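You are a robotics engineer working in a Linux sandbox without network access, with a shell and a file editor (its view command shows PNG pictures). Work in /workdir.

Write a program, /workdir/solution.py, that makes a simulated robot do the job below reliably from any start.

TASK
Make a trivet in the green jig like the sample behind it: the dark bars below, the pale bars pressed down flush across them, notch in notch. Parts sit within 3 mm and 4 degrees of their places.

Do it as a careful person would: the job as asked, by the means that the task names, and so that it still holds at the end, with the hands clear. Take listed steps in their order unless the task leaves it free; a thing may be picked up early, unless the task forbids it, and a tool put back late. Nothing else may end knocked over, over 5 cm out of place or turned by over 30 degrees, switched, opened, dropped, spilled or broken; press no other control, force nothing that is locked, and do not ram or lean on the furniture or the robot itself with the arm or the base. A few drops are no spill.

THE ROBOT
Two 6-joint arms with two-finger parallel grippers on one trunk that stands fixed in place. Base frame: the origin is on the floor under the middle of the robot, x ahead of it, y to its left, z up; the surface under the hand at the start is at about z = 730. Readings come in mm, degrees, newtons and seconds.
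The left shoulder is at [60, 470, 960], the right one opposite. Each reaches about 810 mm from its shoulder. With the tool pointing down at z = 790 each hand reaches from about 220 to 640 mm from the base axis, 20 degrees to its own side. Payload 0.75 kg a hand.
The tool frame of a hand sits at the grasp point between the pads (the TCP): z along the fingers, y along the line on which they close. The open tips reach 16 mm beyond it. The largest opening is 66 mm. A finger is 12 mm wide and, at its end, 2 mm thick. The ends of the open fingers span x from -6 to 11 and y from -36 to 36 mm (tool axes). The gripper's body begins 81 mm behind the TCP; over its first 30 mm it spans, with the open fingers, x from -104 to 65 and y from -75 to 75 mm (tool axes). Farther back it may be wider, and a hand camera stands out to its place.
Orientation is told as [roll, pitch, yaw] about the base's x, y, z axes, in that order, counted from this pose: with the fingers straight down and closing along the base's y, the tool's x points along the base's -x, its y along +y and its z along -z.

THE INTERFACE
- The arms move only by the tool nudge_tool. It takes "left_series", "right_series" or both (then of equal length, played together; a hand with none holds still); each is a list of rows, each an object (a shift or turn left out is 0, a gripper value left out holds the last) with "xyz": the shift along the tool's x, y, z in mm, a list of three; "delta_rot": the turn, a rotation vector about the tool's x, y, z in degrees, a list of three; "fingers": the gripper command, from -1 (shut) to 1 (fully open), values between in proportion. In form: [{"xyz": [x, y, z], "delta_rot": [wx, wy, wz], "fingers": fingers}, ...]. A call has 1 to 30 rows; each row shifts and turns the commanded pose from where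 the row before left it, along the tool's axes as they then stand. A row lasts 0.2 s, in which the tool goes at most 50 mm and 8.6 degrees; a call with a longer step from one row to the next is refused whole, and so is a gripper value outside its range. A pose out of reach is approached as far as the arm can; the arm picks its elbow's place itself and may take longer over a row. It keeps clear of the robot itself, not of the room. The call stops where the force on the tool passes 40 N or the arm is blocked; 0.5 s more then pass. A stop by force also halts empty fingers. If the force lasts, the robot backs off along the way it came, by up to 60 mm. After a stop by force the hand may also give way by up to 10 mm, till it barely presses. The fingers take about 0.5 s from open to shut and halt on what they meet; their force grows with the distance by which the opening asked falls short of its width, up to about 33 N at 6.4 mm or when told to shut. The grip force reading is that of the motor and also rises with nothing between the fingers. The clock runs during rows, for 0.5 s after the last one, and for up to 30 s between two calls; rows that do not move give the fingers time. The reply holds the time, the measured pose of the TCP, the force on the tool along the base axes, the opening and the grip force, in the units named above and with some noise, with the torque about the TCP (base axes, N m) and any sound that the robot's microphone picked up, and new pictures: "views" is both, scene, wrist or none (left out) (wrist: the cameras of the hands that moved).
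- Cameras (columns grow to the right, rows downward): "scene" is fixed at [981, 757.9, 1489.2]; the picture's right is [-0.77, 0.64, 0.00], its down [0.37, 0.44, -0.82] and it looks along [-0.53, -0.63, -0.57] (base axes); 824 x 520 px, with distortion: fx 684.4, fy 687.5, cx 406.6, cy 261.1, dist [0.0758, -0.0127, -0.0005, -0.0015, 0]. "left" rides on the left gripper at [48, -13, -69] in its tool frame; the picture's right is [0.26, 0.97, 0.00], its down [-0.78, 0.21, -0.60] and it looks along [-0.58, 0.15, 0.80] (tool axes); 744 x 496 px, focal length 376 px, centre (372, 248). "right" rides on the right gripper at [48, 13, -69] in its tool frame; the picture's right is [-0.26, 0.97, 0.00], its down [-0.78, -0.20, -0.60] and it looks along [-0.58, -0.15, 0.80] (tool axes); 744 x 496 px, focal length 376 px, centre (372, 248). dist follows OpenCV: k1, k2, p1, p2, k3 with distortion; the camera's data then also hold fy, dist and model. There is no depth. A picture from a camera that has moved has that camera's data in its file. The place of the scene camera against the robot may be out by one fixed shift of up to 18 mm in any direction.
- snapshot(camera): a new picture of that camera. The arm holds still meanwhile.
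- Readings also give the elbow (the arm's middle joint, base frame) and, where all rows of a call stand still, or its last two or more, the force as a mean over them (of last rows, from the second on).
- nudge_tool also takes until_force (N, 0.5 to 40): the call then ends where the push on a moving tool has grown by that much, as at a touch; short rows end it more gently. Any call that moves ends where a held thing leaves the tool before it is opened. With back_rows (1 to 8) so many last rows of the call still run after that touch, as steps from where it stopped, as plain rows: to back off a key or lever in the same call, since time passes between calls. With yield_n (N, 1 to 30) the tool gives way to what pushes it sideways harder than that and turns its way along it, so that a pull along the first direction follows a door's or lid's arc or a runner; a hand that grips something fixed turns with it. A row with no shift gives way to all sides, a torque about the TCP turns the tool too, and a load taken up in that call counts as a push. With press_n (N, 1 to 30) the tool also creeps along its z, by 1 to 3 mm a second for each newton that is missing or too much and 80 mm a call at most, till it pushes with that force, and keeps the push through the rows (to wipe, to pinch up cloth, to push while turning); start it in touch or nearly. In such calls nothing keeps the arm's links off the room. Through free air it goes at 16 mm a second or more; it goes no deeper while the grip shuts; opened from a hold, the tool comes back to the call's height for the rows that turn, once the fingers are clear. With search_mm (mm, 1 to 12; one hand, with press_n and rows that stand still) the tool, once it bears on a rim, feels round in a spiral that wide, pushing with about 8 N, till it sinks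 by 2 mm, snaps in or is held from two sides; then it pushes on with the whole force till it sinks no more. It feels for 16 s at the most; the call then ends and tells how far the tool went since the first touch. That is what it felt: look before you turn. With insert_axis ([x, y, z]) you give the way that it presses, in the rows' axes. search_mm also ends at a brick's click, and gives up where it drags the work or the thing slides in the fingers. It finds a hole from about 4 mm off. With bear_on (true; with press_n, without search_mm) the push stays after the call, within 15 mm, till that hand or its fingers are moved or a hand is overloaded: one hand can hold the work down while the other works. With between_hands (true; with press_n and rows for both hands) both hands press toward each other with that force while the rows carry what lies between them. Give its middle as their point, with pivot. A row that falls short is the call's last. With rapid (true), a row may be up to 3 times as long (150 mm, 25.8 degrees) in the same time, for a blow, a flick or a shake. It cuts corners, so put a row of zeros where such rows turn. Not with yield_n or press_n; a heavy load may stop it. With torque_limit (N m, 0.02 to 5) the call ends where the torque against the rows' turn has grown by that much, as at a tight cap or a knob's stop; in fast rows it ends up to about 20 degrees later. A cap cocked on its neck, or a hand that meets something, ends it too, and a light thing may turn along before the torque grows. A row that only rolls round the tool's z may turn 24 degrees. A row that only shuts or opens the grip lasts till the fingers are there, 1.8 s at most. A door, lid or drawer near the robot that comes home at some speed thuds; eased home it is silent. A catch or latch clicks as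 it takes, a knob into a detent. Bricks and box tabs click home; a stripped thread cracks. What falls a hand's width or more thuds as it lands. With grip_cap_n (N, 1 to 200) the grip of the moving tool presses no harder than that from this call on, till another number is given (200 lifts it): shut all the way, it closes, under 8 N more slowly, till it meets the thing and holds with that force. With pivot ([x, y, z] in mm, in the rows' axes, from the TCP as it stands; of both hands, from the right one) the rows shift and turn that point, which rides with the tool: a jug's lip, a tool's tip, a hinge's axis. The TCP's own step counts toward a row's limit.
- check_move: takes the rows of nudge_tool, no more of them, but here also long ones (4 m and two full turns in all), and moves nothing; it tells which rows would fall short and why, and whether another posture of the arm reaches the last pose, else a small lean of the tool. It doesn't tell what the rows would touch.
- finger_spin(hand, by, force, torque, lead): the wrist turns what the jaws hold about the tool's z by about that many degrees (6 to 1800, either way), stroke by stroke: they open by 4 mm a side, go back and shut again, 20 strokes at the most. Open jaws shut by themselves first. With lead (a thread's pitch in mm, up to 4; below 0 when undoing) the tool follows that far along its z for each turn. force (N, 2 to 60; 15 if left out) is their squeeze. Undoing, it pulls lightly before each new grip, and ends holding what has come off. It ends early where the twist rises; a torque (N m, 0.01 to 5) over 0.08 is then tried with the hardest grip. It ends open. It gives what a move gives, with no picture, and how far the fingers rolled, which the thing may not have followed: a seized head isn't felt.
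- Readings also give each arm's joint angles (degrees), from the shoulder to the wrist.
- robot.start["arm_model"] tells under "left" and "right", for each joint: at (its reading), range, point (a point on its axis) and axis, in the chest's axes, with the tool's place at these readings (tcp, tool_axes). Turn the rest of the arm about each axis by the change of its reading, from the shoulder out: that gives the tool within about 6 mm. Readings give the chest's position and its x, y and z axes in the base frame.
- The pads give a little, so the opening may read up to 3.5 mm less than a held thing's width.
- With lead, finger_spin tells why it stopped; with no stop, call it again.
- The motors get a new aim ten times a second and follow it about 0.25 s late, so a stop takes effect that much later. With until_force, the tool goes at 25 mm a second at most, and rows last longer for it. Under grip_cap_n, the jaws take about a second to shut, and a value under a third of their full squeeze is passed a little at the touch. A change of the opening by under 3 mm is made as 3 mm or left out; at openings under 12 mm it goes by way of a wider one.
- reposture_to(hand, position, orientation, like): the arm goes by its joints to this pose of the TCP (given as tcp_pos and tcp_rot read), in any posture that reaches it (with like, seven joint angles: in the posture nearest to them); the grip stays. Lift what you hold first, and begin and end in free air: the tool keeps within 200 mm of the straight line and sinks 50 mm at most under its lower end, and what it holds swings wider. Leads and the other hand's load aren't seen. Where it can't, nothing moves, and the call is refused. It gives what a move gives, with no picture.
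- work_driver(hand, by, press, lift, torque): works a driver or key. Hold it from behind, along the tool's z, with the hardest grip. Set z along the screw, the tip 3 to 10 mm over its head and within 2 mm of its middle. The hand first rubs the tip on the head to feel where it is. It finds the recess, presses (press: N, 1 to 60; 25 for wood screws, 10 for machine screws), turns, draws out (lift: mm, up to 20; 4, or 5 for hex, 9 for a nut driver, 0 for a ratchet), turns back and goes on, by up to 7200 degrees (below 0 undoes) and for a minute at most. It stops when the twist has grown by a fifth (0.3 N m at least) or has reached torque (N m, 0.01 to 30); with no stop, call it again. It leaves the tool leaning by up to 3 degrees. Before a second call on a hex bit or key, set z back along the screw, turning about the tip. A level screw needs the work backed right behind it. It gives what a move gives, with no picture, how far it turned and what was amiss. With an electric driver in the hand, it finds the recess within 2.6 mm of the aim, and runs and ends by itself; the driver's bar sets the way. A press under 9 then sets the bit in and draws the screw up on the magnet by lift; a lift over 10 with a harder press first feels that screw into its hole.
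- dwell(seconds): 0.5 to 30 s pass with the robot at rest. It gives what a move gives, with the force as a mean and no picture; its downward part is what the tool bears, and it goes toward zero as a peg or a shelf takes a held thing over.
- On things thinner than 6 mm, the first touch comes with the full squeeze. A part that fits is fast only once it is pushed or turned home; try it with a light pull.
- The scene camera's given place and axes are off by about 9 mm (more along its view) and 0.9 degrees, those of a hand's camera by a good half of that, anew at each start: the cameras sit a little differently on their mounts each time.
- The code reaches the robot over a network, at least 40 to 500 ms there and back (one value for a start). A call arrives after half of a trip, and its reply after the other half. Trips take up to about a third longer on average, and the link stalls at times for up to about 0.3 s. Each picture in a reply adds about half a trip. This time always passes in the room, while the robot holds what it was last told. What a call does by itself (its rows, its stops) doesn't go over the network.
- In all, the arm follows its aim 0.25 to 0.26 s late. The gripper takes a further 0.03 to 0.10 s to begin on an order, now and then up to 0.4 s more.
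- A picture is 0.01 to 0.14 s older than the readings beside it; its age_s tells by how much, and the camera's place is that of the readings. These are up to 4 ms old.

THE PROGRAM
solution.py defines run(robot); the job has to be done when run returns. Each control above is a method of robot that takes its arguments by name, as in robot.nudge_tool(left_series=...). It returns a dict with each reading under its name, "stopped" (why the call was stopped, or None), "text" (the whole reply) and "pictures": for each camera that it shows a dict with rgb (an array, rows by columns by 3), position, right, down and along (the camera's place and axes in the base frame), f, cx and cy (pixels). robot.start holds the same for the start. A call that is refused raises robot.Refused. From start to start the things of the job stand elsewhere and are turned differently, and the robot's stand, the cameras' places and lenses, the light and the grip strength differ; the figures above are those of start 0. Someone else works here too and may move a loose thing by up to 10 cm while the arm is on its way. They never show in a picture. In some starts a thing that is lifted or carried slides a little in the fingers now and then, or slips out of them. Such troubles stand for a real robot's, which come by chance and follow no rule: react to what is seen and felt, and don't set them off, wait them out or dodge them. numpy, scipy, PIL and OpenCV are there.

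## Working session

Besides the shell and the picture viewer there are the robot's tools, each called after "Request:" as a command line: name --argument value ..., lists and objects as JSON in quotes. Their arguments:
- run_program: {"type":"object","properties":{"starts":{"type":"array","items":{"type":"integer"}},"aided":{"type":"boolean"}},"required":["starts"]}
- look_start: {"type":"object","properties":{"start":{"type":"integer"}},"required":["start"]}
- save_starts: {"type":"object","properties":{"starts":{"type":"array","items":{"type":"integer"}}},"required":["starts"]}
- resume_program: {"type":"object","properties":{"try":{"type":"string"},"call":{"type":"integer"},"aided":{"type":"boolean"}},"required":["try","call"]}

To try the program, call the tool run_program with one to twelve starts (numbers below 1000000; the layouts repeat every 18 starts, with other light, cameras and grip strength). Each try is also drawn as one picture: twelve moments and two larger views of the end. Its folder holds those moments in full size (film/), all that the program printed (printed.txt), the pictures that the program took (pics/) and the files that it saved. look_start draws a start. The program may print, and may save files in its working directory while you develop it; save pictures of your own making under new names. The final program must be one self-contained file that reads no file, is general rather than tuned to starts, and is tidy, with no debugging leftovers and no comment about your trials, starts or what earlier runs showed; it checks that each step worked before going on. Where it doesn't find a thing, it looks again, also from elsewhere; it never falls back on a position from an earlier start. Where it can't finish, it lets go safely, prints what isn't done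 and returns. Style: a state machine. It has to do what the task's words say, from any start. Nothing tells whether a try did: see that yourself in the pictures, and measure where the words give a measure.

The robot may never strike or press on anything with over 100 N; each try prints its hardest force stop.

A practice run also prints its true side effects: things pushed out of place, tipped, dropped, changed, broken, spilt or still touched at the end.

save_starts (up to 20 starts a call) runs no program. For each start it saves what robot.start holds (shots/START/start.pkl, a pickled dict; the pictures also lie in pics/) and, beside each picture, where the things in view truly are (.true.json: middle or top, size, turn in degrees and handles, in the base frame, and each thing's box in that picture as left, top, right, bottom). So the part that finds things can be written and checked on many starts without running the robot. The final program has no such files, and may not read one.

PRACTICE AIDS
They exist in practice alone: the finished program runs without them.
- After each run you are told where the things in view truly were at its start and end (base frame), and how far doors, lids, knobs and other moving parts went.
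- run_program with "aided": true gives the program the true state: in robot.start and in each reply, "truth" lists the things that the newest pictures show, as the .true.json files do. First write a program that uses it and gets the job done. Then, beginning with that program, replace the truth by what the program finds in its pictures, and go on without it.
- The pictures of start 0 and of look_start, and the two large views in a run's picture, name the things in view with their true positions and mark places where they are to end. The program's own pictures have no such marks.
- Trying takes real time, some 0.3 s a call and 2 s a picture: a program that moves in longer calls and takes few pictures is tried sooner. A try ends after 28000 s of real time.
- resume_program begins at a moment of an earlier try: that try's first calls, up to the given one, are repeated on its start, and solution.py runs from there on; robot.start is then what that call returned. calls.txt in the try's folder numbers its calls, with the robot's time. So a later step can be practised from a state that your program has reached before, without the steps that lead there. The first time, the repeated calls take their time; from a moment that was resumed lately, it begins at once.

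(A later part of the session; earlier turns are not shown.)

```bash
cd /workdir; cat src/a_head.py src/b_shapes.py src/c_pictures.py
```

```text
"""Builds the cross-lap trivet in the green jig.

Lengths are in mm and angles in radians. Poses are 4 x 4 matrices in the base frame.
"""
import contextlib
import enum
import itertools
from collections import namedtuple

import cv2
import numpy as np
from scipy.spatial import ConvexHull
from scipy.spatial.transform import Rotation

DEG = np.pi / 180
SIDES = ("left", "right")
TABLE, GREEN, WHITE, DARK, PALE, BLACK = range(6)
HIDDEN = -1

TABLE_Z = 730.0
PLATE_HALF = np.array([127.7, 111.8])
PLATE_HEIGHT = 12.0
HOLDER_HEIGHT = 8.2
PITCH = 38.0
BAR_WIDTH, BAR_HEIGHT = 14.0, 18.0
NOTCH_WIDTH, NOTCH_CHAMFER = 15.0, 1.5
LANE_LENGTHS = (124.0, 190.0, 218.0, 190.0, 124.0)
FINGERTIP = np.array([3.7, 0.0, 16.0])
FULL_OPENING = 66.0
HAND_CORNERS = np.array([(x, y, -81) for x in (-30, 15, 58) for y in (-76, -38, 0, 38, 76)]
                        + [(x, y, -48) for x in (-24, 31) for y in (-42, 42)]
                        + [(-104, y, -97) for y in (-24, 24)] + [(48, 0, -64), FINGERTIP], float)
CHEST_FRONT, CHEST_TOP = 174.0, 850.0


# ---------------------------------------------------------------- poses

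def turn(vector):
    return cv2.Rodrigues(np.asarray(vector, float))[0]


def turn_vector(rotation):
    return Rotation.from_matrix(rotation).as_rotvec()


def pose(rotation=np.eye(3), place=(0, 0, 0)):
    result = np.eye(4)
    result[:3, :3], result[:3, 3] = rotation, place
    return result


def flat_pose(x, y, z, yaw=0.0):
    return pose(turn([0, 0, yaw]), (x, y, z))


def rolled(angle):
    return pose(turn([angle, 0, 0]))


def inverse(frame):
    return pose(frame[:3, :3].T, -frame[:3, :3].T @ frame[:3, 3])


def carry(frame, points):
    return np.asarray(points) @ frame[:3, :3].T + frame[:3, 3]


def nudged(frame, twist):
    """The frame shifted by twist[:3] and turned about its own origin by twist[3:]."""
    return pose(turn(twist[3:]) @ frame[:3, :3], frame[:3, 3] + twist[:3])


def raised(frame, height):
    return pose(frame[:3, :3], frame[:3, 3] + [0, 0, height])


def backed(tool, distance):
    return tool @ pose(place=(0, 0, -distance))


def yaw_of(frame):
    return np.arctan2(frame[1, 0], frame[0, 0])


def twist_between(start, end):
    return np.r_[end[:3, 3] - start[:3, 3], turn_vector(end[:3, :3] @ start[:3, :3].T)]


def lever(arm):
    """Matrix that moves the reference point of a twist by `arm`."""
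    x, y, z = arm
    result = np.eye(6)
    result[:3, 3:] = [[0, z, -y], [-z, 0, x], [y, -x, 0]]
    return result


def spread(shift, angle):
    """Six standard deviations from those of the shift (mm) and of the turn (degrees)."""
    return np.r_[np.ones(3) * shift, np.ones(3) * angle * DEG]


# ---------------------------------------------------------------- shapes

class Solid:
    """A union of convex pieces of one material, with points sampled along their edges."""

    def __init__(self, material, pieces):
        self.material = material
        self.pieces = []
        samples = []
        for corners in map(np.array, pieces):
            planes = np.unique(ConvexHull(corners).equations.round(5) + 0.0, axis=0)
            self.pieces.append((corners, planes))
            touching = np.abs(corners @ planes[:, :3].T + planes[:, 3]) < 0.01
            for i, j in itertools.combinations(range(len(corners)), 2):
                faces = planes[touching[i] & touching[j], :3]
                if len(faces) < 2 or material == HIDDEN:
                    continue
                edge = corners[j] - corners[i]
                length = np.linalg.norm(edge)
                count = max(1, int(length))
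                rank = np.arange(count)
                points = corners[i] + np.outer((rank + 0.5) / count, edge)
                shared = np.tile(np.r_[edge / length, faces[0], faces[-1]], (count, 1))
                samples.append(np.c_[points, shared, rank - count // 2])
        samples = np.vstack(samples) if samples else np.zeros((0, 13))
        self.points, self.tangents, self.face_a, self.face_b, rank = np.hsplit(samples, [3, 6, 9, 12])
        self.rank = rank[:, 0]


def block(xs, ys, zs):
    return list(itertools.product(xs, ys, zs))


def plate_solid():
    rim = ((0, -PLATE_HEIGHT), (0, -0.8), (0.8, 0))
    return Solid(GREEN, [[(sx * (PLATE_HALF[0] - inset), sy * (PLATE_HALF[1] - inset), z)
                          for sx in (-1, 1) for sy in (-1, 1) for inset, z in rim]])


def holders_solid():
    def wall(thickness):
        return (0, 0), (thickness, 0), (thickness, HOLDER_HEIGHT), (2, HOLDER_HEIGHT), (0, HOLDER_HEIGHT - 3)

    pieces = []
    for (lane, length), sx in itertools.product(enumerate(LANE_LENGTHS), (-1, 1)):
        y, end = (lane - 2) * PITCH, length / 2 + 0.4
        pieces.append([(sx * (end + u), y + v, z) for u, z in wall(5.2) for v in (-11.5, 11.5)])
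        pieces += [[(sx * x, y + sy * (7.3 + u), z) for u, z in wall(4.2) for x in (end - 8, end)]
                   for sy in (-1, 1)]
    return Solid(WHITE, pieces)


def notch_places(length):
    count = 3 if length < 150 else 5
    return (np.arange(count) - count // 2) * PITCH


def bar_solid(material, length):
    """A bar along x, about its middle, as it lies in the trivet: dark with notches up, pale with notches down."""
    faces, top, cut = (-BAR_WIDTH / 2, BAR_WIDTH / 2), BAR_HEIGHT / 2, NOTCH_CHAMFER
    notches = notch_places(length)
    pieces = [block((-length / 2, length / 2), faces, (-top, 0))]
    for a, b in zip(np.r_[-length / 2, notches + NOTCH_WIDTH / 2], np.r_[notches - NOTCH_WIDTH / 2, length / 2]):
        profile = [(a, 0), (b, 0)]
        profile += [(a, top)] if a == -length / 2 else [(a, top - cut), (a + cut, top)]
        profile += [(b, top)] if b == length / 2 else [(b, top - cut), (b - cut, top)]
        pieces.append([(x, y, z) for x, z in profile for y in faces])
    return Solid(material, [np.array(piece) * [1, 1, 1 if material == DARK else -1] for piece in pieces])


def quarter_turn(frame):
    """The roll about a bar's length that brings its uppermost face to +z."""
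    return rolled(np.round(np.arctan2(-frame[2, 1], frame[2, 2]) / (np.pi / 2)) * np.pi / 2)


def face_frame(frame):
    return frame @ quarter_turn(frame)


def is_upright(frame):
    return quarter_turn(frame)[2, 2] > 0.5


def section(frame):
    """The width and the height of a bar that lies like this."""
    return (BAR_WIDTH, BAR_HEIGHT) if abs(quarter_turn(frame)[2, 2]) > 0.5 else (BAR_HEIGHT, BAR_WIDTH)


FINGER = np.array(block((-1.2, 8.7), (0, 1.8), [16]) + block((-21.8, 20.3), (5.7, 27.4), [-42]))
KNUCKLE = np.array([(x, side, z) for x, y, z in ((16, 5, -33), (29, 6.4, -42), (33, 8, -60), (-26, 6.5, -60),
                                                 (-19, 5, -36)) for side in (y, 32)])
FINGER_SOLIDS = {sign: (Solid(BLACK, [FINGER * [1, sign, 1]]), Solid(HIDDEN, [KNUCKLE * [1, sign, 1]]))
                 for sign in (-1, 1)}
SAMPLE_SOLID = Solid(HIDDEN, [[(130 * np.cos(a), 130 * np.sin(a), z)
                               for a in np.arange(12) * np.pi / 6 for z in (0, BAR_HEIGHT)]])
PALM_SOLID = Solid(HIDDEN, [block((-55, 65), (-80, 80), (-150, -78)), block((-110, -40), (-35, 35), (-160, -78)),
                            block((-45, 45), (-45, 45), (-240, -78))])
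LINK_SOLID = Solid(HIDDEN, [block((-45, 45), (-45, 45), (-45, 350))])


# ---------------------------------------------------------------- pictures

class View:
    """One picture. Image points are kept as x / z and y / z in the camera's frame."""

    def __init__(self, camera, picture):
        self.camera = camera
        self.rgb = picture["rgb"].astype(np.float32)
        self.size = np.array(self.rgb.shape[1::-1])
        self.focal = picture["f"]
        self.scale = np.array([picture["f"], picture.get("fy", picture["f"])])
        self.centre = np.array([picture["cx"], picture["cy"]]) - 0.5
        self.distortion = picture.get("dist")
        self.pinned = None

    def pixels(self, spots):
        if self.distortion is not None:
            k1, k2, p1, p2, k3 = self.distortion
            x, y = spots[..., 0], spots[..., 1]
            r2 = np.minimum(x * x + y * y, 2.0)
            gain = 1 + r2 * (k1 + r2 * (k2 + r2 * k3))
            spots = np.stack([x * gain + 2 * p1 * x * y + p2 * (r2 + 2 * x * x),
                              y * gain + p1 * (r2 + 2 * y * y) + 2 * p2 * x * y], -1)
        return spots * self.scale + self.centre

    def shows(self, spots, margin=5):
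        pixels = self.pixels(spots)
        return ((pixels > margin) & (pixels < self.size - 1 - margin)).all(-1)

    def colours(self, spots):
        pixels = self.pixels(spots).astype(np.float32)
        return cv2.remap(self.rgb, pixels[..., 0], pixels[..., 1], cv2.INTER_LINEAR,
                         borderMode=cv2.BORDER_REPLICATE)


def told_pose(picture):
    axes = np.array([picture["right"], picture["down"], picture["along"]]).T
    return pose(Rotation.from_matrix(axes).as_matrix(), picture["position"])


def table_tints(view, eye):
    """The logarithm of the grey table's colour over its green part, in a list that is empty if little of it shows."""
    points = carry(inverse(eye), block(np.arange(320, 760, 6), np.arange(-240, 360, 6), [TABLE_Z]))
    spots = points[:, :2] / np.maximum(points[:, 2:], 1.0)
    colours = view.colours(spots[None])[0, view.shows(spots)]
    colours = colours[(colours.min(1) > 80) & (colours.max(1) < 245)]
    tints, usual = np.log(colours / colours[:, 1:2]), np.zeros(3)
    for radius in (0.2, 0.1, 0.06, 0.04):
        near = tints[np.linalg.norm(tints - usual, axis=1) < radius]
        if len(near) < 200:
            return []
        usual = np.median(near, 0)
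    return [usual]


def above(value, level, softness):
    return 0.5 + 0.5 * np.tanh((value - level) / (2 * softness))


def likeness(colours):
    """How much each colour looks like each of the materials, from 0 to 1."""
    r, g, b = np.moveaxis(colours + 8, -1, 0)
    red, yellow, light = np.log(r / g), np.log(g / b), g - 8
    green = np.maximum(above(g - r, 13, 2), above(-red, 0.24, 0.025))
    brown = above(red, 0.15, 0.035) * above(red - yellow, -0.1, 0.04) * above(-light, -120, 15)
    pale = above((r + g) / 2 - b, 23, 2.5) * above(yellow - red, 0.04, 0.03) * (1 - green)
    grey = (1 - green) * (1 - brown) * (1 - pale)
    dark = np.maximum(brown, 0.7 * above(-light, -25, 5) * (1 - green))
    black = above(-light, -70, 8) * (1 - brown) * above(red, -0.25, 0.04)
    return np.stack([grey * above(light, 45, 8), green, grey * above(light, 90, 15), dark, pale, black], -1)


def cast_rays(spots, things):
    """Material, depth and index of the nearest of `things` (solid, pose in the camera) at each spot."""
    rays = np.c_[spots, np.ones(len(spots))]
    depth, index = np.full(len(spots), 1e9), np.full(len(spots), -1)
    for number, (solid, frame) in enumerate(things):
        for corners, planes in solid.pieces:
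            corners = carry(frame, corners)
            if corners[:, 2].max() < 1:
                continue
            near = np.arange(len(spots))
            if corners[:, 2].min() > 1:
                outline = corners[:, :2] / corners[:, 2:]
                (x0, y0), (x1, y1) = outline.min(0), outline.max(0)
                near = near[(rays[:, 0] > x0) & (rays[:, 0] < x1) & (rays[:, 1] > y0) & (rays[:, 1] < y1)]
                if not len(near):
                    continue
            normals = planes[:, :3] @ frame[:3, :3].T
            slope = normals @ rays[near].T + 1e-12
            crossing = (normals @ frame[:3, 3] - planes[:, 3])[:, None] / slope
            enter = np.where(slope < 0, crossing, -1e9).max(0)
            leave = np.where(slope > 0, crossing, 1e9).min(0)
            hit = (enter < leave) & (enter > 0) & (enter < depth[near])
            depth[near[hit]], index[near[hit]] = enter[hit], number
    materials = np.array([solid.material for solid, _ in things] + [TABLE])
    return materials[index], depth, index


class Outline:
    """The points where the chosen things should show an edge against another material.

    A dark face at a grazing angle mirrors what lies behind it, so its edge may show anywhere across it."""

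    ALIKE = ((TABLE, WHITE), (DARK, BLACK), (WHITE, PALE))

    def __init__(self, view, things, chosen, spacing=5.0):
        found = np.vstack([self.rim(view, things[number], number, spacing) for number in chosen])
        points, normals, owner = found[:, :3], found[:, 3:5], found[:, 5].astype(int)
        inner = np.array([solid.material for solid, _ in things])[owner]
        steps = np.array([-2.5, -0.2, 0.2, 2.5])[:, None, None] / view.focal
        probes = points[:, :2] / points[:, 2:] + steps * normals
        material, depth, index = (a.reshape(4, -1) for a in cast_rays(probes.reshape(-1, 2), things))
        outer = material[2]
        keep = ((index[1] == owner) & (material[0] == inner) & (outer != inner) & (material[3] == outer)
                & (outer != HIDDEN) & (depth[2] > 0.99 * points[:, 2] - 0.5))
        for a, b in self.ALIKE:
            keep &= ~((inner == a) & (outer == b) | (inner == b) & (outer == a))
        self.view = view
        self.points, self.normals, self.owner = points[keep], normals[keep], owner[keep]
        self.inner, self.outer = inner[keep], outer[keep]
        mirror, magnification = found[keep, 6], view.focal / self.points[:, 2]
        self.sharp = mirror == 0
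        self.tolerance = np.hypot(1.1, (0.35 + mirror) * magnification)

    @staticmethod
    def rim(view, thing, number, spacing):
        solid, frame = thing
        eye = inverse(frame)[:3, 3] - solid.points
        facing_a, facing_b = (eye * solid.face_a).sum(1), (eye * solid.face_b).sum(1)
        points = carry(frame, solid.points)
        on_rim = (facing_a * facing_b < 0) & (points[:, 2] > 15)
        squareness = (np.maximum(facing_a, facing_b) / np.linalg.norm(eye, axis=1))[on_rim]
        mirror = BAR_HEIGHT * squareness * ((solid.material == DARK) & (squareness > 0.025) & (squareness < 0.2))
        points = points[on_rim]
        spots = points[:, :2] / points[:, 2:]

        def in_picture(directions):
            directions = directions[on_rim] @ frame[:3, :3].T
            return (directions[:, :2] - spots * directions[:, 2:]) / points[:, 2:]

        along = in_picture(solid.tangents)
        stretch = np.linalg.norm(along, axis=1) + 1e-9
        normals = along[:, ::-1] * [-1, 1] / stretch[:, None]
        normals *= np.sign((normals * in_picture(solid.face_a + solid.face_b)).sum(1))[:, None]
        stride = np.clip(np.round(spacing / (stretch * view.focal)), 1, 30)
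        keep = view.shows(spots) & (solid.rank[on_rim] % stride == 0)
        return np.c_[points, normals, np.full(len(points), number), mirror][keep]

    def sensitivity(self, camera):
        """Pixels that each point moves along its normal per twist about the camera, in base axes."""
        depth = self.points[:, 2:]
        slope = np.c_[self.normals, -(self.normals * self.points[:, :2]).sum(1, keepdims=True) / depth]
        slope = slope / depth * self.view.focal @ camera[:3, :3].T
        return np.c_[slope, np.cross(self.points @ camera[:3, :3].T, slope)]

    def seek(self, reach):
        """Offset in pixels and quality of the best matching edge within `reach` of each point."""
        count = len(self.points)
        if not count:
            return np.zeros(0), np.zeros(0)
        reach = (np.ones(count) * reach)[:, None]
        widest = int(np.ceil(reach.max()))
        steps = np.arange(-widest - 4.0, widest + 5.0)
        normals = self.normals[:, None] / self.view.focal
        line = (self.points[:, :2] / self.points[:, 2:])[:, None] + steps[:, None] * normals
        sideways = normals[..., ::-1] * [1, -1]
        colours = sum(self.view.colours(line + k * sideways) for k in (-1, 0, 1)) / 3
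        rows, like = np.arange(count), likeness(colours)
        inside, outside = like[rows, :, self.inner], like[rows, :, self.outer]
        finger, wood = self.inner == BLACK, np.isin(self.inner, (DARK, PALE))
        glare, shadow = 0.4 * like[..., TABLE], 0.7 * (1 - inside) * above(-colours[..., 1], -55, 8)
        inside[wood], outside[wood] = np.maximum(inside, glare)[wood], np.maximum(outside, shadow)[wood]
        outside[finger] = above(colours[finger, :, 1], 70, 8)
        fitting = (inside[:, 1:-7] + inside[:, 2:-6]) * (outside[:, 6:-2] + outside[:, 7:-1]) / 4
        contrast = np.linalg.norm(colours[:, 4:-2] - colours[:, 2:-4], axis=2)
        before, here, after = contrast[:, :-2], contrast[:, 1:-1], contrast[:, 2:]
        steps = steps[4:-4]
        quality = fitting * (here >= before) * (here >= after) * here / (here + 25) * (np.abs(steps) <= reach)
        best = (quality * np.exp(-0.5 * (steps / (reach + 1)) ** 2)).argmax(1)
        before, here, after, quality = (a[rows, best] for a in (before, here, after, quality))
        fraction = np.clip(0.5 * (before - after) / np.minimum(before - 2 * here + after, -1e-6), -0.5, 0.5)
        return steps[best] + fraction, np.where(quality > 0.15, quality, 0.0)
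```

```bash
cd /workdir; cat src/d_belief.py src/e_arm.py src/f_world.py
```

```text
# ---------------------------------------------------------------- what is believed

class Belief:
    """One Gaussian over the errors of all uncertain quantities."""

    def __init__(self):
        self.quantities = []
        self.covariance = np.zeros((0, 0))

    def add(self, quantity, deviations):
        first = len(self.covariance)
        quantity.slot = slice(first, first + len(deviations))
        self.quantities.append(quantity)
        self.covariance = np.pad(self.covariance, (0, len(deviations)))
        self.loosen(quantity, deviations)
        return quantity

    def loosen(self, quantity, deviations, keep=1.0):
        """Keeps that share of the quantity's present error and adds doubt: per part, or as rows of directions."""
        rows = np.diag(deviations) if np.ndim(deviations) == 1 else deviations
        self.covariance[quantity.slot] *= keep
        self.covariance[:, quantity.slot] *= keep
        self.covariance[quantity.slot, quantity.slot] += rows.T @ rows

    def correct(self, change):
        for quantity in self.quantities:
            quantity.correct(change[quantity.slot])

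    def saved(self):
        return self.covariance.copy(), [quantity.value.copy() for quantity in self.quantities]

    def restore(self, saved):
        self.covariance = saved[0].copy()
        for quantity, value in zip(self.quantities, saved[1]):
            quantity.value = value.copy()


class Numbers:
    def __init__(self, count):
        self.value = np.zeros(count)

    def correct(self, change):
        self.value = self.value + change


class Body:
    """An uncertain pose, in the base frame or in the tool frame of the arm that carries it."""

    def __init__(self, value, solids=(), arm=None):
        self.value, self.solids, self.arm = value, solids, arm
        self.known = False

    def correct(self, change):
        self.value = nudged(self.value, change)

    @property
    def pose(self):
        return self.arm.tool @ self.value if self.arm else self.value

    def motion(self, point, size):
        """Its twist about `point` per error of the believed quantities."""
        result = self.arm.motion(point, size) if self.arm else np.zeros((6, size))
        axes = self.arm.tool[:3, :3] if self.arm else np.eye(3)
        result[:, self.slot] += lever(point - self.pose[:3, 3]) @ np.kron(np.eye(2), axes)
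        return result


class Bar(Body):
    def __init__(self, material, length):
        super().__init__(np.eye(4), (bar_solid(material, length),))
        self.material, self.length = material, length
        self.ends = np.array([[-length / 2, 0, 0], [length / 2, 0, 0]])
        self.lane, self.jammed = None, False
        self.failed_grips = []
        self.last_place = None
        self.searches = 0
        self.name = "%s %d mm bar" % ("dark" if material == DARK else "pale", length)

    def lose(self):
        """Marks the bar as one to be looked for, first where it last was."""
        self.last_place = np.r_[self.pose[:2, 3], TABLE_Z]
        self.arm, self.lane, self.known, self.searches = None, None, False, 0


# ---------------------------------------------------------------- arms

class Chain:
    """The kinematics of one arm, as its readings count."""

    JOINTS = [0, 1, 3, 4, 5, 6]

    def __init__(self, start, side):
        model, chest = start["arm_model"][side], np.array(start["chest position"]).round()
        self.home = np.array(model["at"])[self.JOINTS] * DEG
        self.limits = np.array(model["range"])[self.JOINTS] * DEG
        self.points = np.array(model["point"])[self.JOINTS] + chest
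        axes = np.array(model["axis"])[self.JOINTS]
        self.axes = axes / np.linalg.norm(axes, axis=1)[:, None]
        self.tool = pose(Rotation.from_matrix(np.array(model["tool_axes"]).T).as_matrix(), model["tcp"] + chest)
        self.shoulder = self.points[1]

    def solve(self, joints):
        """The tool's pose, the Jacobian at the TCP and a point on each joint's axis."""
        rotation, shift, axes, points = np.eye(3), np.zeros(3), [], []
        for axis, point, angle in zip(self.axes, self.points, joints - self.home):
            axes.append(rotation @ axis)
            points.append(rotation @ point + shift)
            rotation = rotation @ turn(axis * angle)
            shift = points[-1] - rotation @ point
        tool, axes, points = pose(rotation, shift) @ self.tool, np.array(axes), np.array(points)
        return tool, np.vstack([np.cross(axes, tool[:3, 3] - points).T, axes.T]), points

    def forward(self, joints):
        return self.solve(joints)[0]

    def guess(self, tool):
        """Joint angles near those of the elbow-up posture for this pose; None beyond the arm's length."""
        upper, fore = (np.linalg.norm(self.points[b] - self.points[a]) for a, b in ((1, 2), (2, 4)))

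        def angles(wrist):
            x, y, z = wrist - self.shoulder
            span = np.linalg.norm([x, y, z])
            bend = np.arccos(np.clip((span ** 2 - upper ** 2 - fore ** 2) / (2 * upper * fore), -1, 1))
            return np.array([np.arctan2(y, x) * self.axes[0, 2], np.arccos(z / span) - bend / 2, bend])

        wrist = tool[:3, 3] - np.linalg.norm(self.tool[:3, 3] - self.points[4]) * tool[:3, 2]
        if np.linalg.norm(wrist - self.shoulder) > upper + fore - 1:
            return None
        joints = np.r_[self.home[:3] + angles(wrist) - angles(self.points[4]), 0, np.pi / 2, 0]
        joints[4] = np.pi - joints[1] - joints[2]
        level = self.forward(joints)
        x, y, _ = level[:3, :3].T @ tool[:3, 0]
        joints[5] = np.arctan2(y, x) * np.sign(self.axes[5] @ self.tool[:3, 2])
        return joints

    def backward(self, tool, joints=None):
        """Joint angles for this pose, or None."""
        joints = self.guess(tool) if joints is None else joints
        for _ in range(0 if joints is None else 25):
            now, jacobian, _ = self.solve(joints)
            step = np.linalg.lstsq(jacobian, twist_between(now, tool), rcond=None)[0]
            largest = np.abs(step).max()
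            joints = joints + step / max(1.0, largest / 0.3)
            if largest < 1e-5:
                joints[5] = (joints[5] + np.pi) % (2 * np.pi) - np.pi
                return joints
        return None

    def slack(self, joints):
        """The least angle left to a joint's end, a stretched elbow or a straight wrist."""
        if joints is None:
            return -np.inf
        return min((joints - self.limits[:, 0]).min(), (self.limits[:, 1] - joints).min(),
                   (joints[2] - 20 * DEG) / 2, joints[4] - 12 * DEG)


class Stopped(Exception):
    """A move ended early."""


class Arm:
    """One arm: where its tool truly is, and moves that allow for its soft, sticking joints."""

    WOBBLE = spread(1.1, 0.2)
    FRICTION = np.array([0.13, 1.1, 0.25, 0.15, 0.15, 0.15]) * DEG
    WRIST = np.arange(6) >= 3
    STIFFNESS = np.array([43, 265, 227, 10, 37, 10]) * 1000.0

    def __init__(self, world, side):
        start, belief = world.robot.start, world.belief
        self.world, self.side = world, side
        self.chain = Chain(start, side)
        self.offsets = belief.add(Numbers(6), np.array([1.3, 1.3, 1.3, 3, 3, 3]) * DEG)
        self.sag = belief.add(Numbers(6), np.array([0, 0.5, 0.7, 0.7, 0.7, 0]) * DEG)
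        self.wobble = belief.add(Numbers(6), self.WOBBLE)
        self.joints = self.chain.home
        self.read(start)
        mount = inverse(self.chain.forward(self.joints)) @ told_pose(start["pictures"][side])
        self.camera = belief.add(Body(mount, arm=self), spread(4.5, 0.4))
        self.aim, self.view = self.joints.copy(), None
        self.droop = np.array([0, 0.7, 0, 0, 0.2, 0]) * DEG
        self.outward = 1 if side == "left" else -1

    def read(self, reply):
        before = self.joints
        told = pose(Rotation.from_euler("xyz", reply[self.side + "_tcp_rot"], degrees=True).as_matrix()
                    @ np.diag([-1.0, 1.0, -1.0]), reply[self.side + "_tcp_pos"])
        coarse = np.array(reply[self.side + "_joint angles"])[Chain.JOINTS] * DEG
        tool, jacobian, _ = self.chain.solve(coarse)
        noise = spread(0.12, 0.07)
        system = np.vstack([jacobian / noise[:, None], np.eye(6) / (0.035 * DEG)])
        step = np.linalg.lstsq(system, np.r_[twist_between(tool, told) / noise, np.zeros(6)], rcond=None)[0]
        self.joints = coarse + np.clip(step, -0.1 * DEG, 0.1 * DEG)
        self.opening = reply[self.side + "_grip_width"]
        keep = 0.97 * np.exp(-np.linalg.norm(self.joints - before) / (30 * DEG))
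        self.wobble.value = self.wobble.value * keep
        self.world.belief.loosen(self.wobble, self.WOBBLE * np.sqrt(1 - keep ** 2), keep)

    # Where the tool is.

    def load(self, joints):
        """Each joint's lever to the hand's weight, as a share of half a metre."""
        tool, jacobian, _ = self.chain.solve(joints)
        return -(lever(-110 * tool[:3, 2]) @ jacobian)[2] / 500

    def bent(self, joints):
        return self.offsets.value + self.sag.value * self.load(joints)

    def tool_at(self, joints):
        tool = self.chain.forward(joints + self.bent(joints))
        return nudged(raised(tool, self.world.stand.value[0]), self.wobble.value)

    @property
    def tool(self):
        return self.tool_at(self.joints)

    def joints_for(self, tool):
        """The readings at which the tool truly has this pose, or None."""
        joints = self.chain.backward(raised(nudged(tool, -self.wobble.value), -self.world.stand.value[0]))
        return None if joints is None else joints - self.bent(joints - self.offsets.value)

    def motion(self, point, size):
        """The tool's twist about `point` per error of the believed quantities."""
        tool, jacobian, _ = self.chain.solve(self.joints + self.offsets.value)
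        result = np.zeros((6, size))
        result[:, self.offsets.slot] = jacobian
        result[:, self.sag.slot] = jacobian * self.load(self.joints)
        result[:, self.wobble.slot] = np.eye(6)
        result[2, self.world.stand.slot] = 1
        return lever(point - tool[:3, 3]) @ result

    def extremes(self):
        """The corners of the hand and the ends of what it holds, in the tool frame."""
        return np.vstack([HAND_CORNERS] + [carry(bar.value, bar.ends) for bar in self.world.bars if bar.arm is self])

    def fingers(self, part):
        return [(FINGER_SOLIDS[sign][part], self.tool @ pose(place=(0, sign * self.opening / 2, 0)))
                for sign in (-1, 1)]

    def bulk(self):
        """Rough shapes of the palm and the links, which hide things from other cameras."""
        points = self.chain.solve(self.joints + self.offsets.value)[2]
        shapes = [(PALM_SOLID, self.tool)]
        for a, b in ((points[1], points[2]), (points[2], points[4])):
            rotation = Rotation.align_vectors([b - a], [[0, 0, 1]])[0].as_matrix()
            shapes.append((LINK_SOLID, pose(rotation, a)))
        return shapes

    # Moves.

    def send(self, path, opening=None, rest=1, look=False):
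        """Commands the joint angles in `path`, a row each, and rests; with `look` it then takes a picture."""
        rows, last = [], self.chain.forward(self.aim)
        for joints in path:
            tool = self.chain.forward(joints)
            step = inverse(last) @ tool
            rows.append({"xyz": step[:3, 3].tolist(), "delta_rot": (turn_vector(step[:3, :3]) / DEG).tolist()})
            last = tool
        rows += [{"xyz": [0, 0, 0]} for _ in range(rest)]
        if opening is not None:
            rows[0]["fingers"] = float(2 * opening / FULL_OPENING - 1)
        for first in range(0, len(rows), 30):
            options = {"views": "wrist"} if look and first + 30 >= len(rows) else {}
            options[self.side + "_series"] = rows[first:first + 30]
            try:
                reply = self.world.robot.nudge_tool(**options)
            except self.world.robot.Refused as refusal:
                raise Stopped(refusal)
            self.world.read(reply)
            if reply["stopped"] or "out of reach" in reply["text"]:
                self.aim = self.joints.copy()
                raise Stopped(reply["stopped"] or "out of reach")
            self.aim = [self.aim, *path[:first + 30]][-1]
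        if look:
            self.view = self.world.view(self.side, reply)

    def path_to(self, aim, pace):
        """Rows from the present aim to a new one that neither dip below the two nor cut into the chest."""
        aim = np.clip(aim, self.chain.limits[:, 0] + 0.3 * DEG, self.chain.limits[:, 1] - 0.3 * DEG)
        aim[2] = max(aim[2], 16 * DEG)
        points = self.extremes()
        first, last = (carry(self.chain.forward(joints), points) for joints in (self.aim, aim))
        room = min(chest_room(first), chest_room(last), 25)
        rates = np.array([self.chain.solve(self.aim + share * (aim - self.aim))[1] @ (aim - self.aim)
                          for share in np.linspace(0, 1, 5)])
        count = int(max(np.linalg.norm(rates[:, :3], axis=1).max() / pace,
                        np.linalg.norm(rates[:, 3:], axis=1).max() / (7 * DEG), 0.01) + 0.999)
        path = []
        for share in np.arange(1, count + 1) / count:
            joints = self.aim + share * (aim - self.aim)
            tool, jacobian, _ = self.chain.solve(joints)
            passing = carry(tool, points)
            dip = max((1 - share) * first[:, 2].min() + share * last[:, 2].min() - passing[:, 2].min(), 0)
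            inside = max(room - chest_room(passing + [0, 0, dip]), 0)
            joints[1] += (dip + inside) / jacobian[2, 1]
            path.append(joints)
        return path

    def drive(self, joints, still=False, pace=34, learn=True, **options):
        """One move to these readings. Joints marked `still` keep their present aim."""
        start = self.joints
        aim = np.where(still, self.aim, joints - self.droop + np.sign(joints - start) * self.FRICTION)
        self.send(self.path_to(aim, pace), **options)
        if learn:
            slid = np.abs(self.joints - start) > 0.12 * DEG
            self.droop += np.where(still, 0, np.where(slid, 0.85, 0.5 * ~self.WRIST)) * (self.joints - joints)

    def reading_for(self, tool):
        joints = self.joints_for(tool)
        if joints is None:
            raise Stopped("out of reach")
        return joints

    def move(self, tool, **options):
        self.drive(self.reading_for(tool), **options)

    def reaching(self, joints, point, place, free):
        """Changes the `free` joints so that as many coordinates of the tool's `point` are those of `place`."""
        joints, count = joints.copy(), len(free)
        for _ in range(4):
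            tool = self.tool_at(joints)
            jacobian = lever(tool[:3, :3] @ point) @ self.chain.solve(joints)[1]
            joints[free] += np.linalg.solve(jacobian[:count, free], (place - carry(tool, point))[:count])
        return joints

    def hover(self, goal, point, height, **options):
        """Brings `point` of the tool to `height` over where it is at `goal`, with the wrist set for the goal."""
        joints = self.reading_for(goal)
        still = self.WRIST & (np.abs(joints - self.joints) < 0.3 * DEG)
        joints = np.where(still, self.joints, joints)
        self.drive(self.reaching(joints, point, carry(raised(goal, height), point), [0, 1, 2]), still, **options)

    def creep(self, point, place, **options):
        """A fine move of `point` by the big joints. The shoulder sticks, so it is spared small steps."""
        joints = self.reaching(self.joints, point, place, [0, 1, 2])
        if -DEG < joints[1] - self.joints[1] < 0.2 * DEG:
            joints = self.reaching(self.joints, point, place, [0, 2])
        self.drive(joints, np.abs(joints - self.joints) < 0.025 * DEG, pace=10, **options)

    def push(self, joints, point, force):
        """Aims so far beyond these readings that `point` bears down with this force."""
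        tool, jacobian, _ = self.chain.solve(joints + self.offsets.value)
        jacobian = lever(tool[:3, :3] @ point) @ jacobian
        bend = -force * jacobian[2] / self.STIFFNESS
        aim = joints - self.droop + bend + np.clip(bend, -self.FRICTION, self.FRICTION)
        self.send(self.path_to(aim, 8))

    def grip(self, opening):
        self.send([], opening=opening, rest=2)


def chest_room(points):
    """How far the nearest of these points is from the slab that carries the arms."""
    return np.maximum(points[:, 0] - CHEST_FRONT, points[:, 2] - CHEST_TOP).min()


# ---------------------------------------------------------------- the world as seen

class World:
    """The arms, cameras, jig and bars, kept up to date by matching their outlines to pictures."""

    def __init__(self, robot):
        self.robot = robot
        self.belief = Belief()
        self.stand = self.belief.add(Numbers(1), [5.0])
        self.arms = {side: Arm(self, side) for side in SIDES}
        self.cameras = {side: arm.camera for side, arm in self.arms.items()}
        self.cameras["scene"] = self.belief.add(Body(told_pose(robot.start["pictures"]["scene"])), spread(16, 0.8))
        self.tints = {camera: [] for camera in self.cameras}
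        self.jig = self.belief.add(Body(np.eye(4), (plate_solid(), holders_solid())), np.zeros(6))
        self.sample = self.belief.add(Body(np.eye(4), (SAMPLE_SOLID,)), np.zeros(6))
        self.sample_strength = 0.0
        self.table_points = block(*np.outer(PLATE_HALF, [-1, 1]), [0])
        self.bars = [self.belief.add(Bar(material, length), np.zeros(6))
                     for material in (DARK, PALE) for length in LANE_LENGTHS]

    def read(self, reply):
        for arm in self.arms.values():
            arm.read(reply)

    def view(self, camera, reply):
        """A camera's picture in a reply, freed of the colour cast that its first views of the table showed."""
        picture, tints = reply["pictures"][camera], self.tints[camera]
        view = View(camera, picture)
        if len(tints) < 5:
            tints += table_tints(view, told_pose(picture))
        if tints:
            tint = np.median(tints, 0)
            view.rgb = np.minimum(view.rgb * np.exp(tint.max() - tint), 255, dtype=np.float32)
        return view

    def overview(self):
        return self.view("scene", self.robot.snapshot(camera="scene"))

    def put(self, body, frame, deviations, arm=None):
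        """Forgets where a body was and takes it to be about at `frame`."""
        body.value, body.arm, body.known = frame, arm, True
        self.belief.loosen(body, deviations, keep=0.0)

    def robot_parts(self, view):
        parts = []
        for side, arm in self.arms.items():
            parts += [(solid, frame, arm if side == view.camera else None) for solid, frame in arm.fingers(0)]
            parts += [(solid, frame, None) for solid, frame in arm.fingers(1) + arm.bulk() * (side != view.camera)]
        return parts

    def pin(self, view):
        """Notes where the camera and the arms are, so that the picture still serves after they have moved."""
        view.pinned = self.eye(view), [(solid, frame, None) for solid, frame, _ in self.robot_parts(view)]

    def eye(self, view):
        return view.pinned[0] if view.pinned else self.cameras[view.camera].pose

    def things(self, view):
        """Everything known as (solid, pose in the camera), and what carries each of them."""
        listed = [(solid, body.pose, body) for body in [self.jig, self.sample] + self.bars if body.known
                  for solid in body.solids]
        listed += view.pinned[1] if view.pinned else self.robot_parts(view)
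        eye = inverse(self.eye(view))
        return [(solid, eye @ frame) for solid, frame, _ in listed], [owner for _, _, owner in listed]

    def outline(self, view, owners=None, materials=None, spacing=5.0):
        """The expected outline of these owners, each point's owner and its pixels per believed error."""
        things, carriers = self.things(view)
        chosen = [number for number, carrier in enumerate(carriers)
                  if carrier is not None and (owners is None or carrier in owners)
                  and (materials is None or things[number][0].material in materials)]
        outline = Outline(view, things, chosen or [0], spacing)
        frame, size = self.eye(view), len(self.belief.covariance)
        own = 0 if view.pinned else self.cameras[view.camera].motion(frame[:3, 3], size)
        local = outline.sensitivity(frame)
        jacobian = np.zeros((len(local), size))
        for number in np.unique(outline.owner):
            rows = outline.owner == number
            jacobian[rows] = local[rows] @ (carriers[number].motion(frame[:3, 3], size) - own)
        return outline, np.array(carriers, object)[outline.owner], jacobian

    def absorb(self, views, owners=None, materials=None, widest=30):
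        """Corrects the belief by these pictures, with an edge search that narrows from pass to pass."""
        prior = self.belief.covariance
        unit = np.eye(len(prior))
        total, doubt, limit = np.zeros(len(prior)), prior, widest
        for _ in range(9):
            parts = []
            for view in views:
                outline, _, jacobian = self.outline(view, owners, materials)
                reach = np.clip(3 * np.sqrt(np.abs((jacobian @ doubt * jacobian).sum(1))), 3, max(limit, 3))
                offset, quality = outline.seek(reach)
                parts.append((jacobian, reach, offset, quality * outline.sharp))
            jacobian, reach, offset, quality = (np.concatenate(part) for part in zip(*parts))
            if not quality.any():
                return
            change = np.zeros(len(prior))
            for tightness in 0.75 ** np.arange(6):
                scale = np.maximum(0.6, reach / 3 * tightness)
                weight = quality / (1 + ((offset - jacobian @ change) / scale) ** 2) / (2 * scale) ** 2
                information = jacobian.T @ (jacobian * weight[:, None])
                posterior = np.linalg.solve(unit + prior @ information, prior)
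                change = posterior @ (jacobian.T @ (weight * (offset + jacobian @ total))) - total
            self.belief.correct(change)
            total += change
            if reach.max() <= 3 and np.abs(jacobian @ change).max() < 0.7:
                break
            limit = 0.65 * reach.max()
        self.belief.covariance = (posterior + posterior.T) / 2

    def agreement(self, views, *bodies):
        """The share of these bodies' expected outline that meets an edge in these pictures."""
        met, expected = 0.0, 5.0
        for view in views:
            outline, owners, _ = self.outline(view, bodies, spacing=2.5)
            offset, quality = outline.seek(np.maximum(outline.tolerance, 3))
            weight = np.where(outline.sharp, 1.0, 0.3) * np.array([owner in bodies for owner in owners], bool)
            met += weight @ ((quality > 0) & (np.abs(offset) < outline.tolerance))
            expected += weight.sum()
        return met / expected

    def register(self, view):
        """Takes in a picture from an arm that may be well off, starting with the plate, as nothing else is like it.

        Till the outlines meet, the arm's errors are doubted more and more."""
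        before, fits = self.belief.saved(), []
        for doubt in (0, 0.5, 1.5):
            self.belief.loosen(self.arms[view.camera].offsets, np.full(6, doubt * DEG))
            self.absorb([view], [self.jig], [GREEN], 100)
            self.absorb([view], None, None, 40)
            fits.append((self.agreement([view], self.jig, *self.bars) - 0.05 * doubt, self.belief.saved()))
            self.belief.restore(before)
            if fits[-1][0] > 0.75:
                break
        self.belief.restore(max(fits, key=lambda fit: fit[0])[1])

    def refit(self, views, bar, guesses, needed, enough, margin=0.0):
        """Fits the bar from each (pose, added doubt) till one agrees well enough; keeps the best, if good as needed.

        With a margin, a later guess has to be better by that much, and the other things in view are fitted too."""
        before, best, fitted = self.belief.saved(), 0.0, None
        for frame, deviations in guesses:
            bar.value = frame
            self.belief.loosen(bar, deviations)
            self.absorb(views, None if margin else [bar])
            agreement = self.agreement(views, bar)
            if agreement > best + margin:
                best, fitted = agreement, self.belief.saved()
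            self.belief.restore(before)
            if best > enough:
                break
        if best <= needed:
            return 0.0
        self.belief.restore(fitted)
        return best

    def follow(self, view, bar, widths):
        """Takes in a picture of a bar that may have shifted, allowing it each of these widths of doubt in turn."""
        return self.refit([view], bar, [(bar.value, deviations) for deviations in widths], 0.4, 0.85, 0.08)
```

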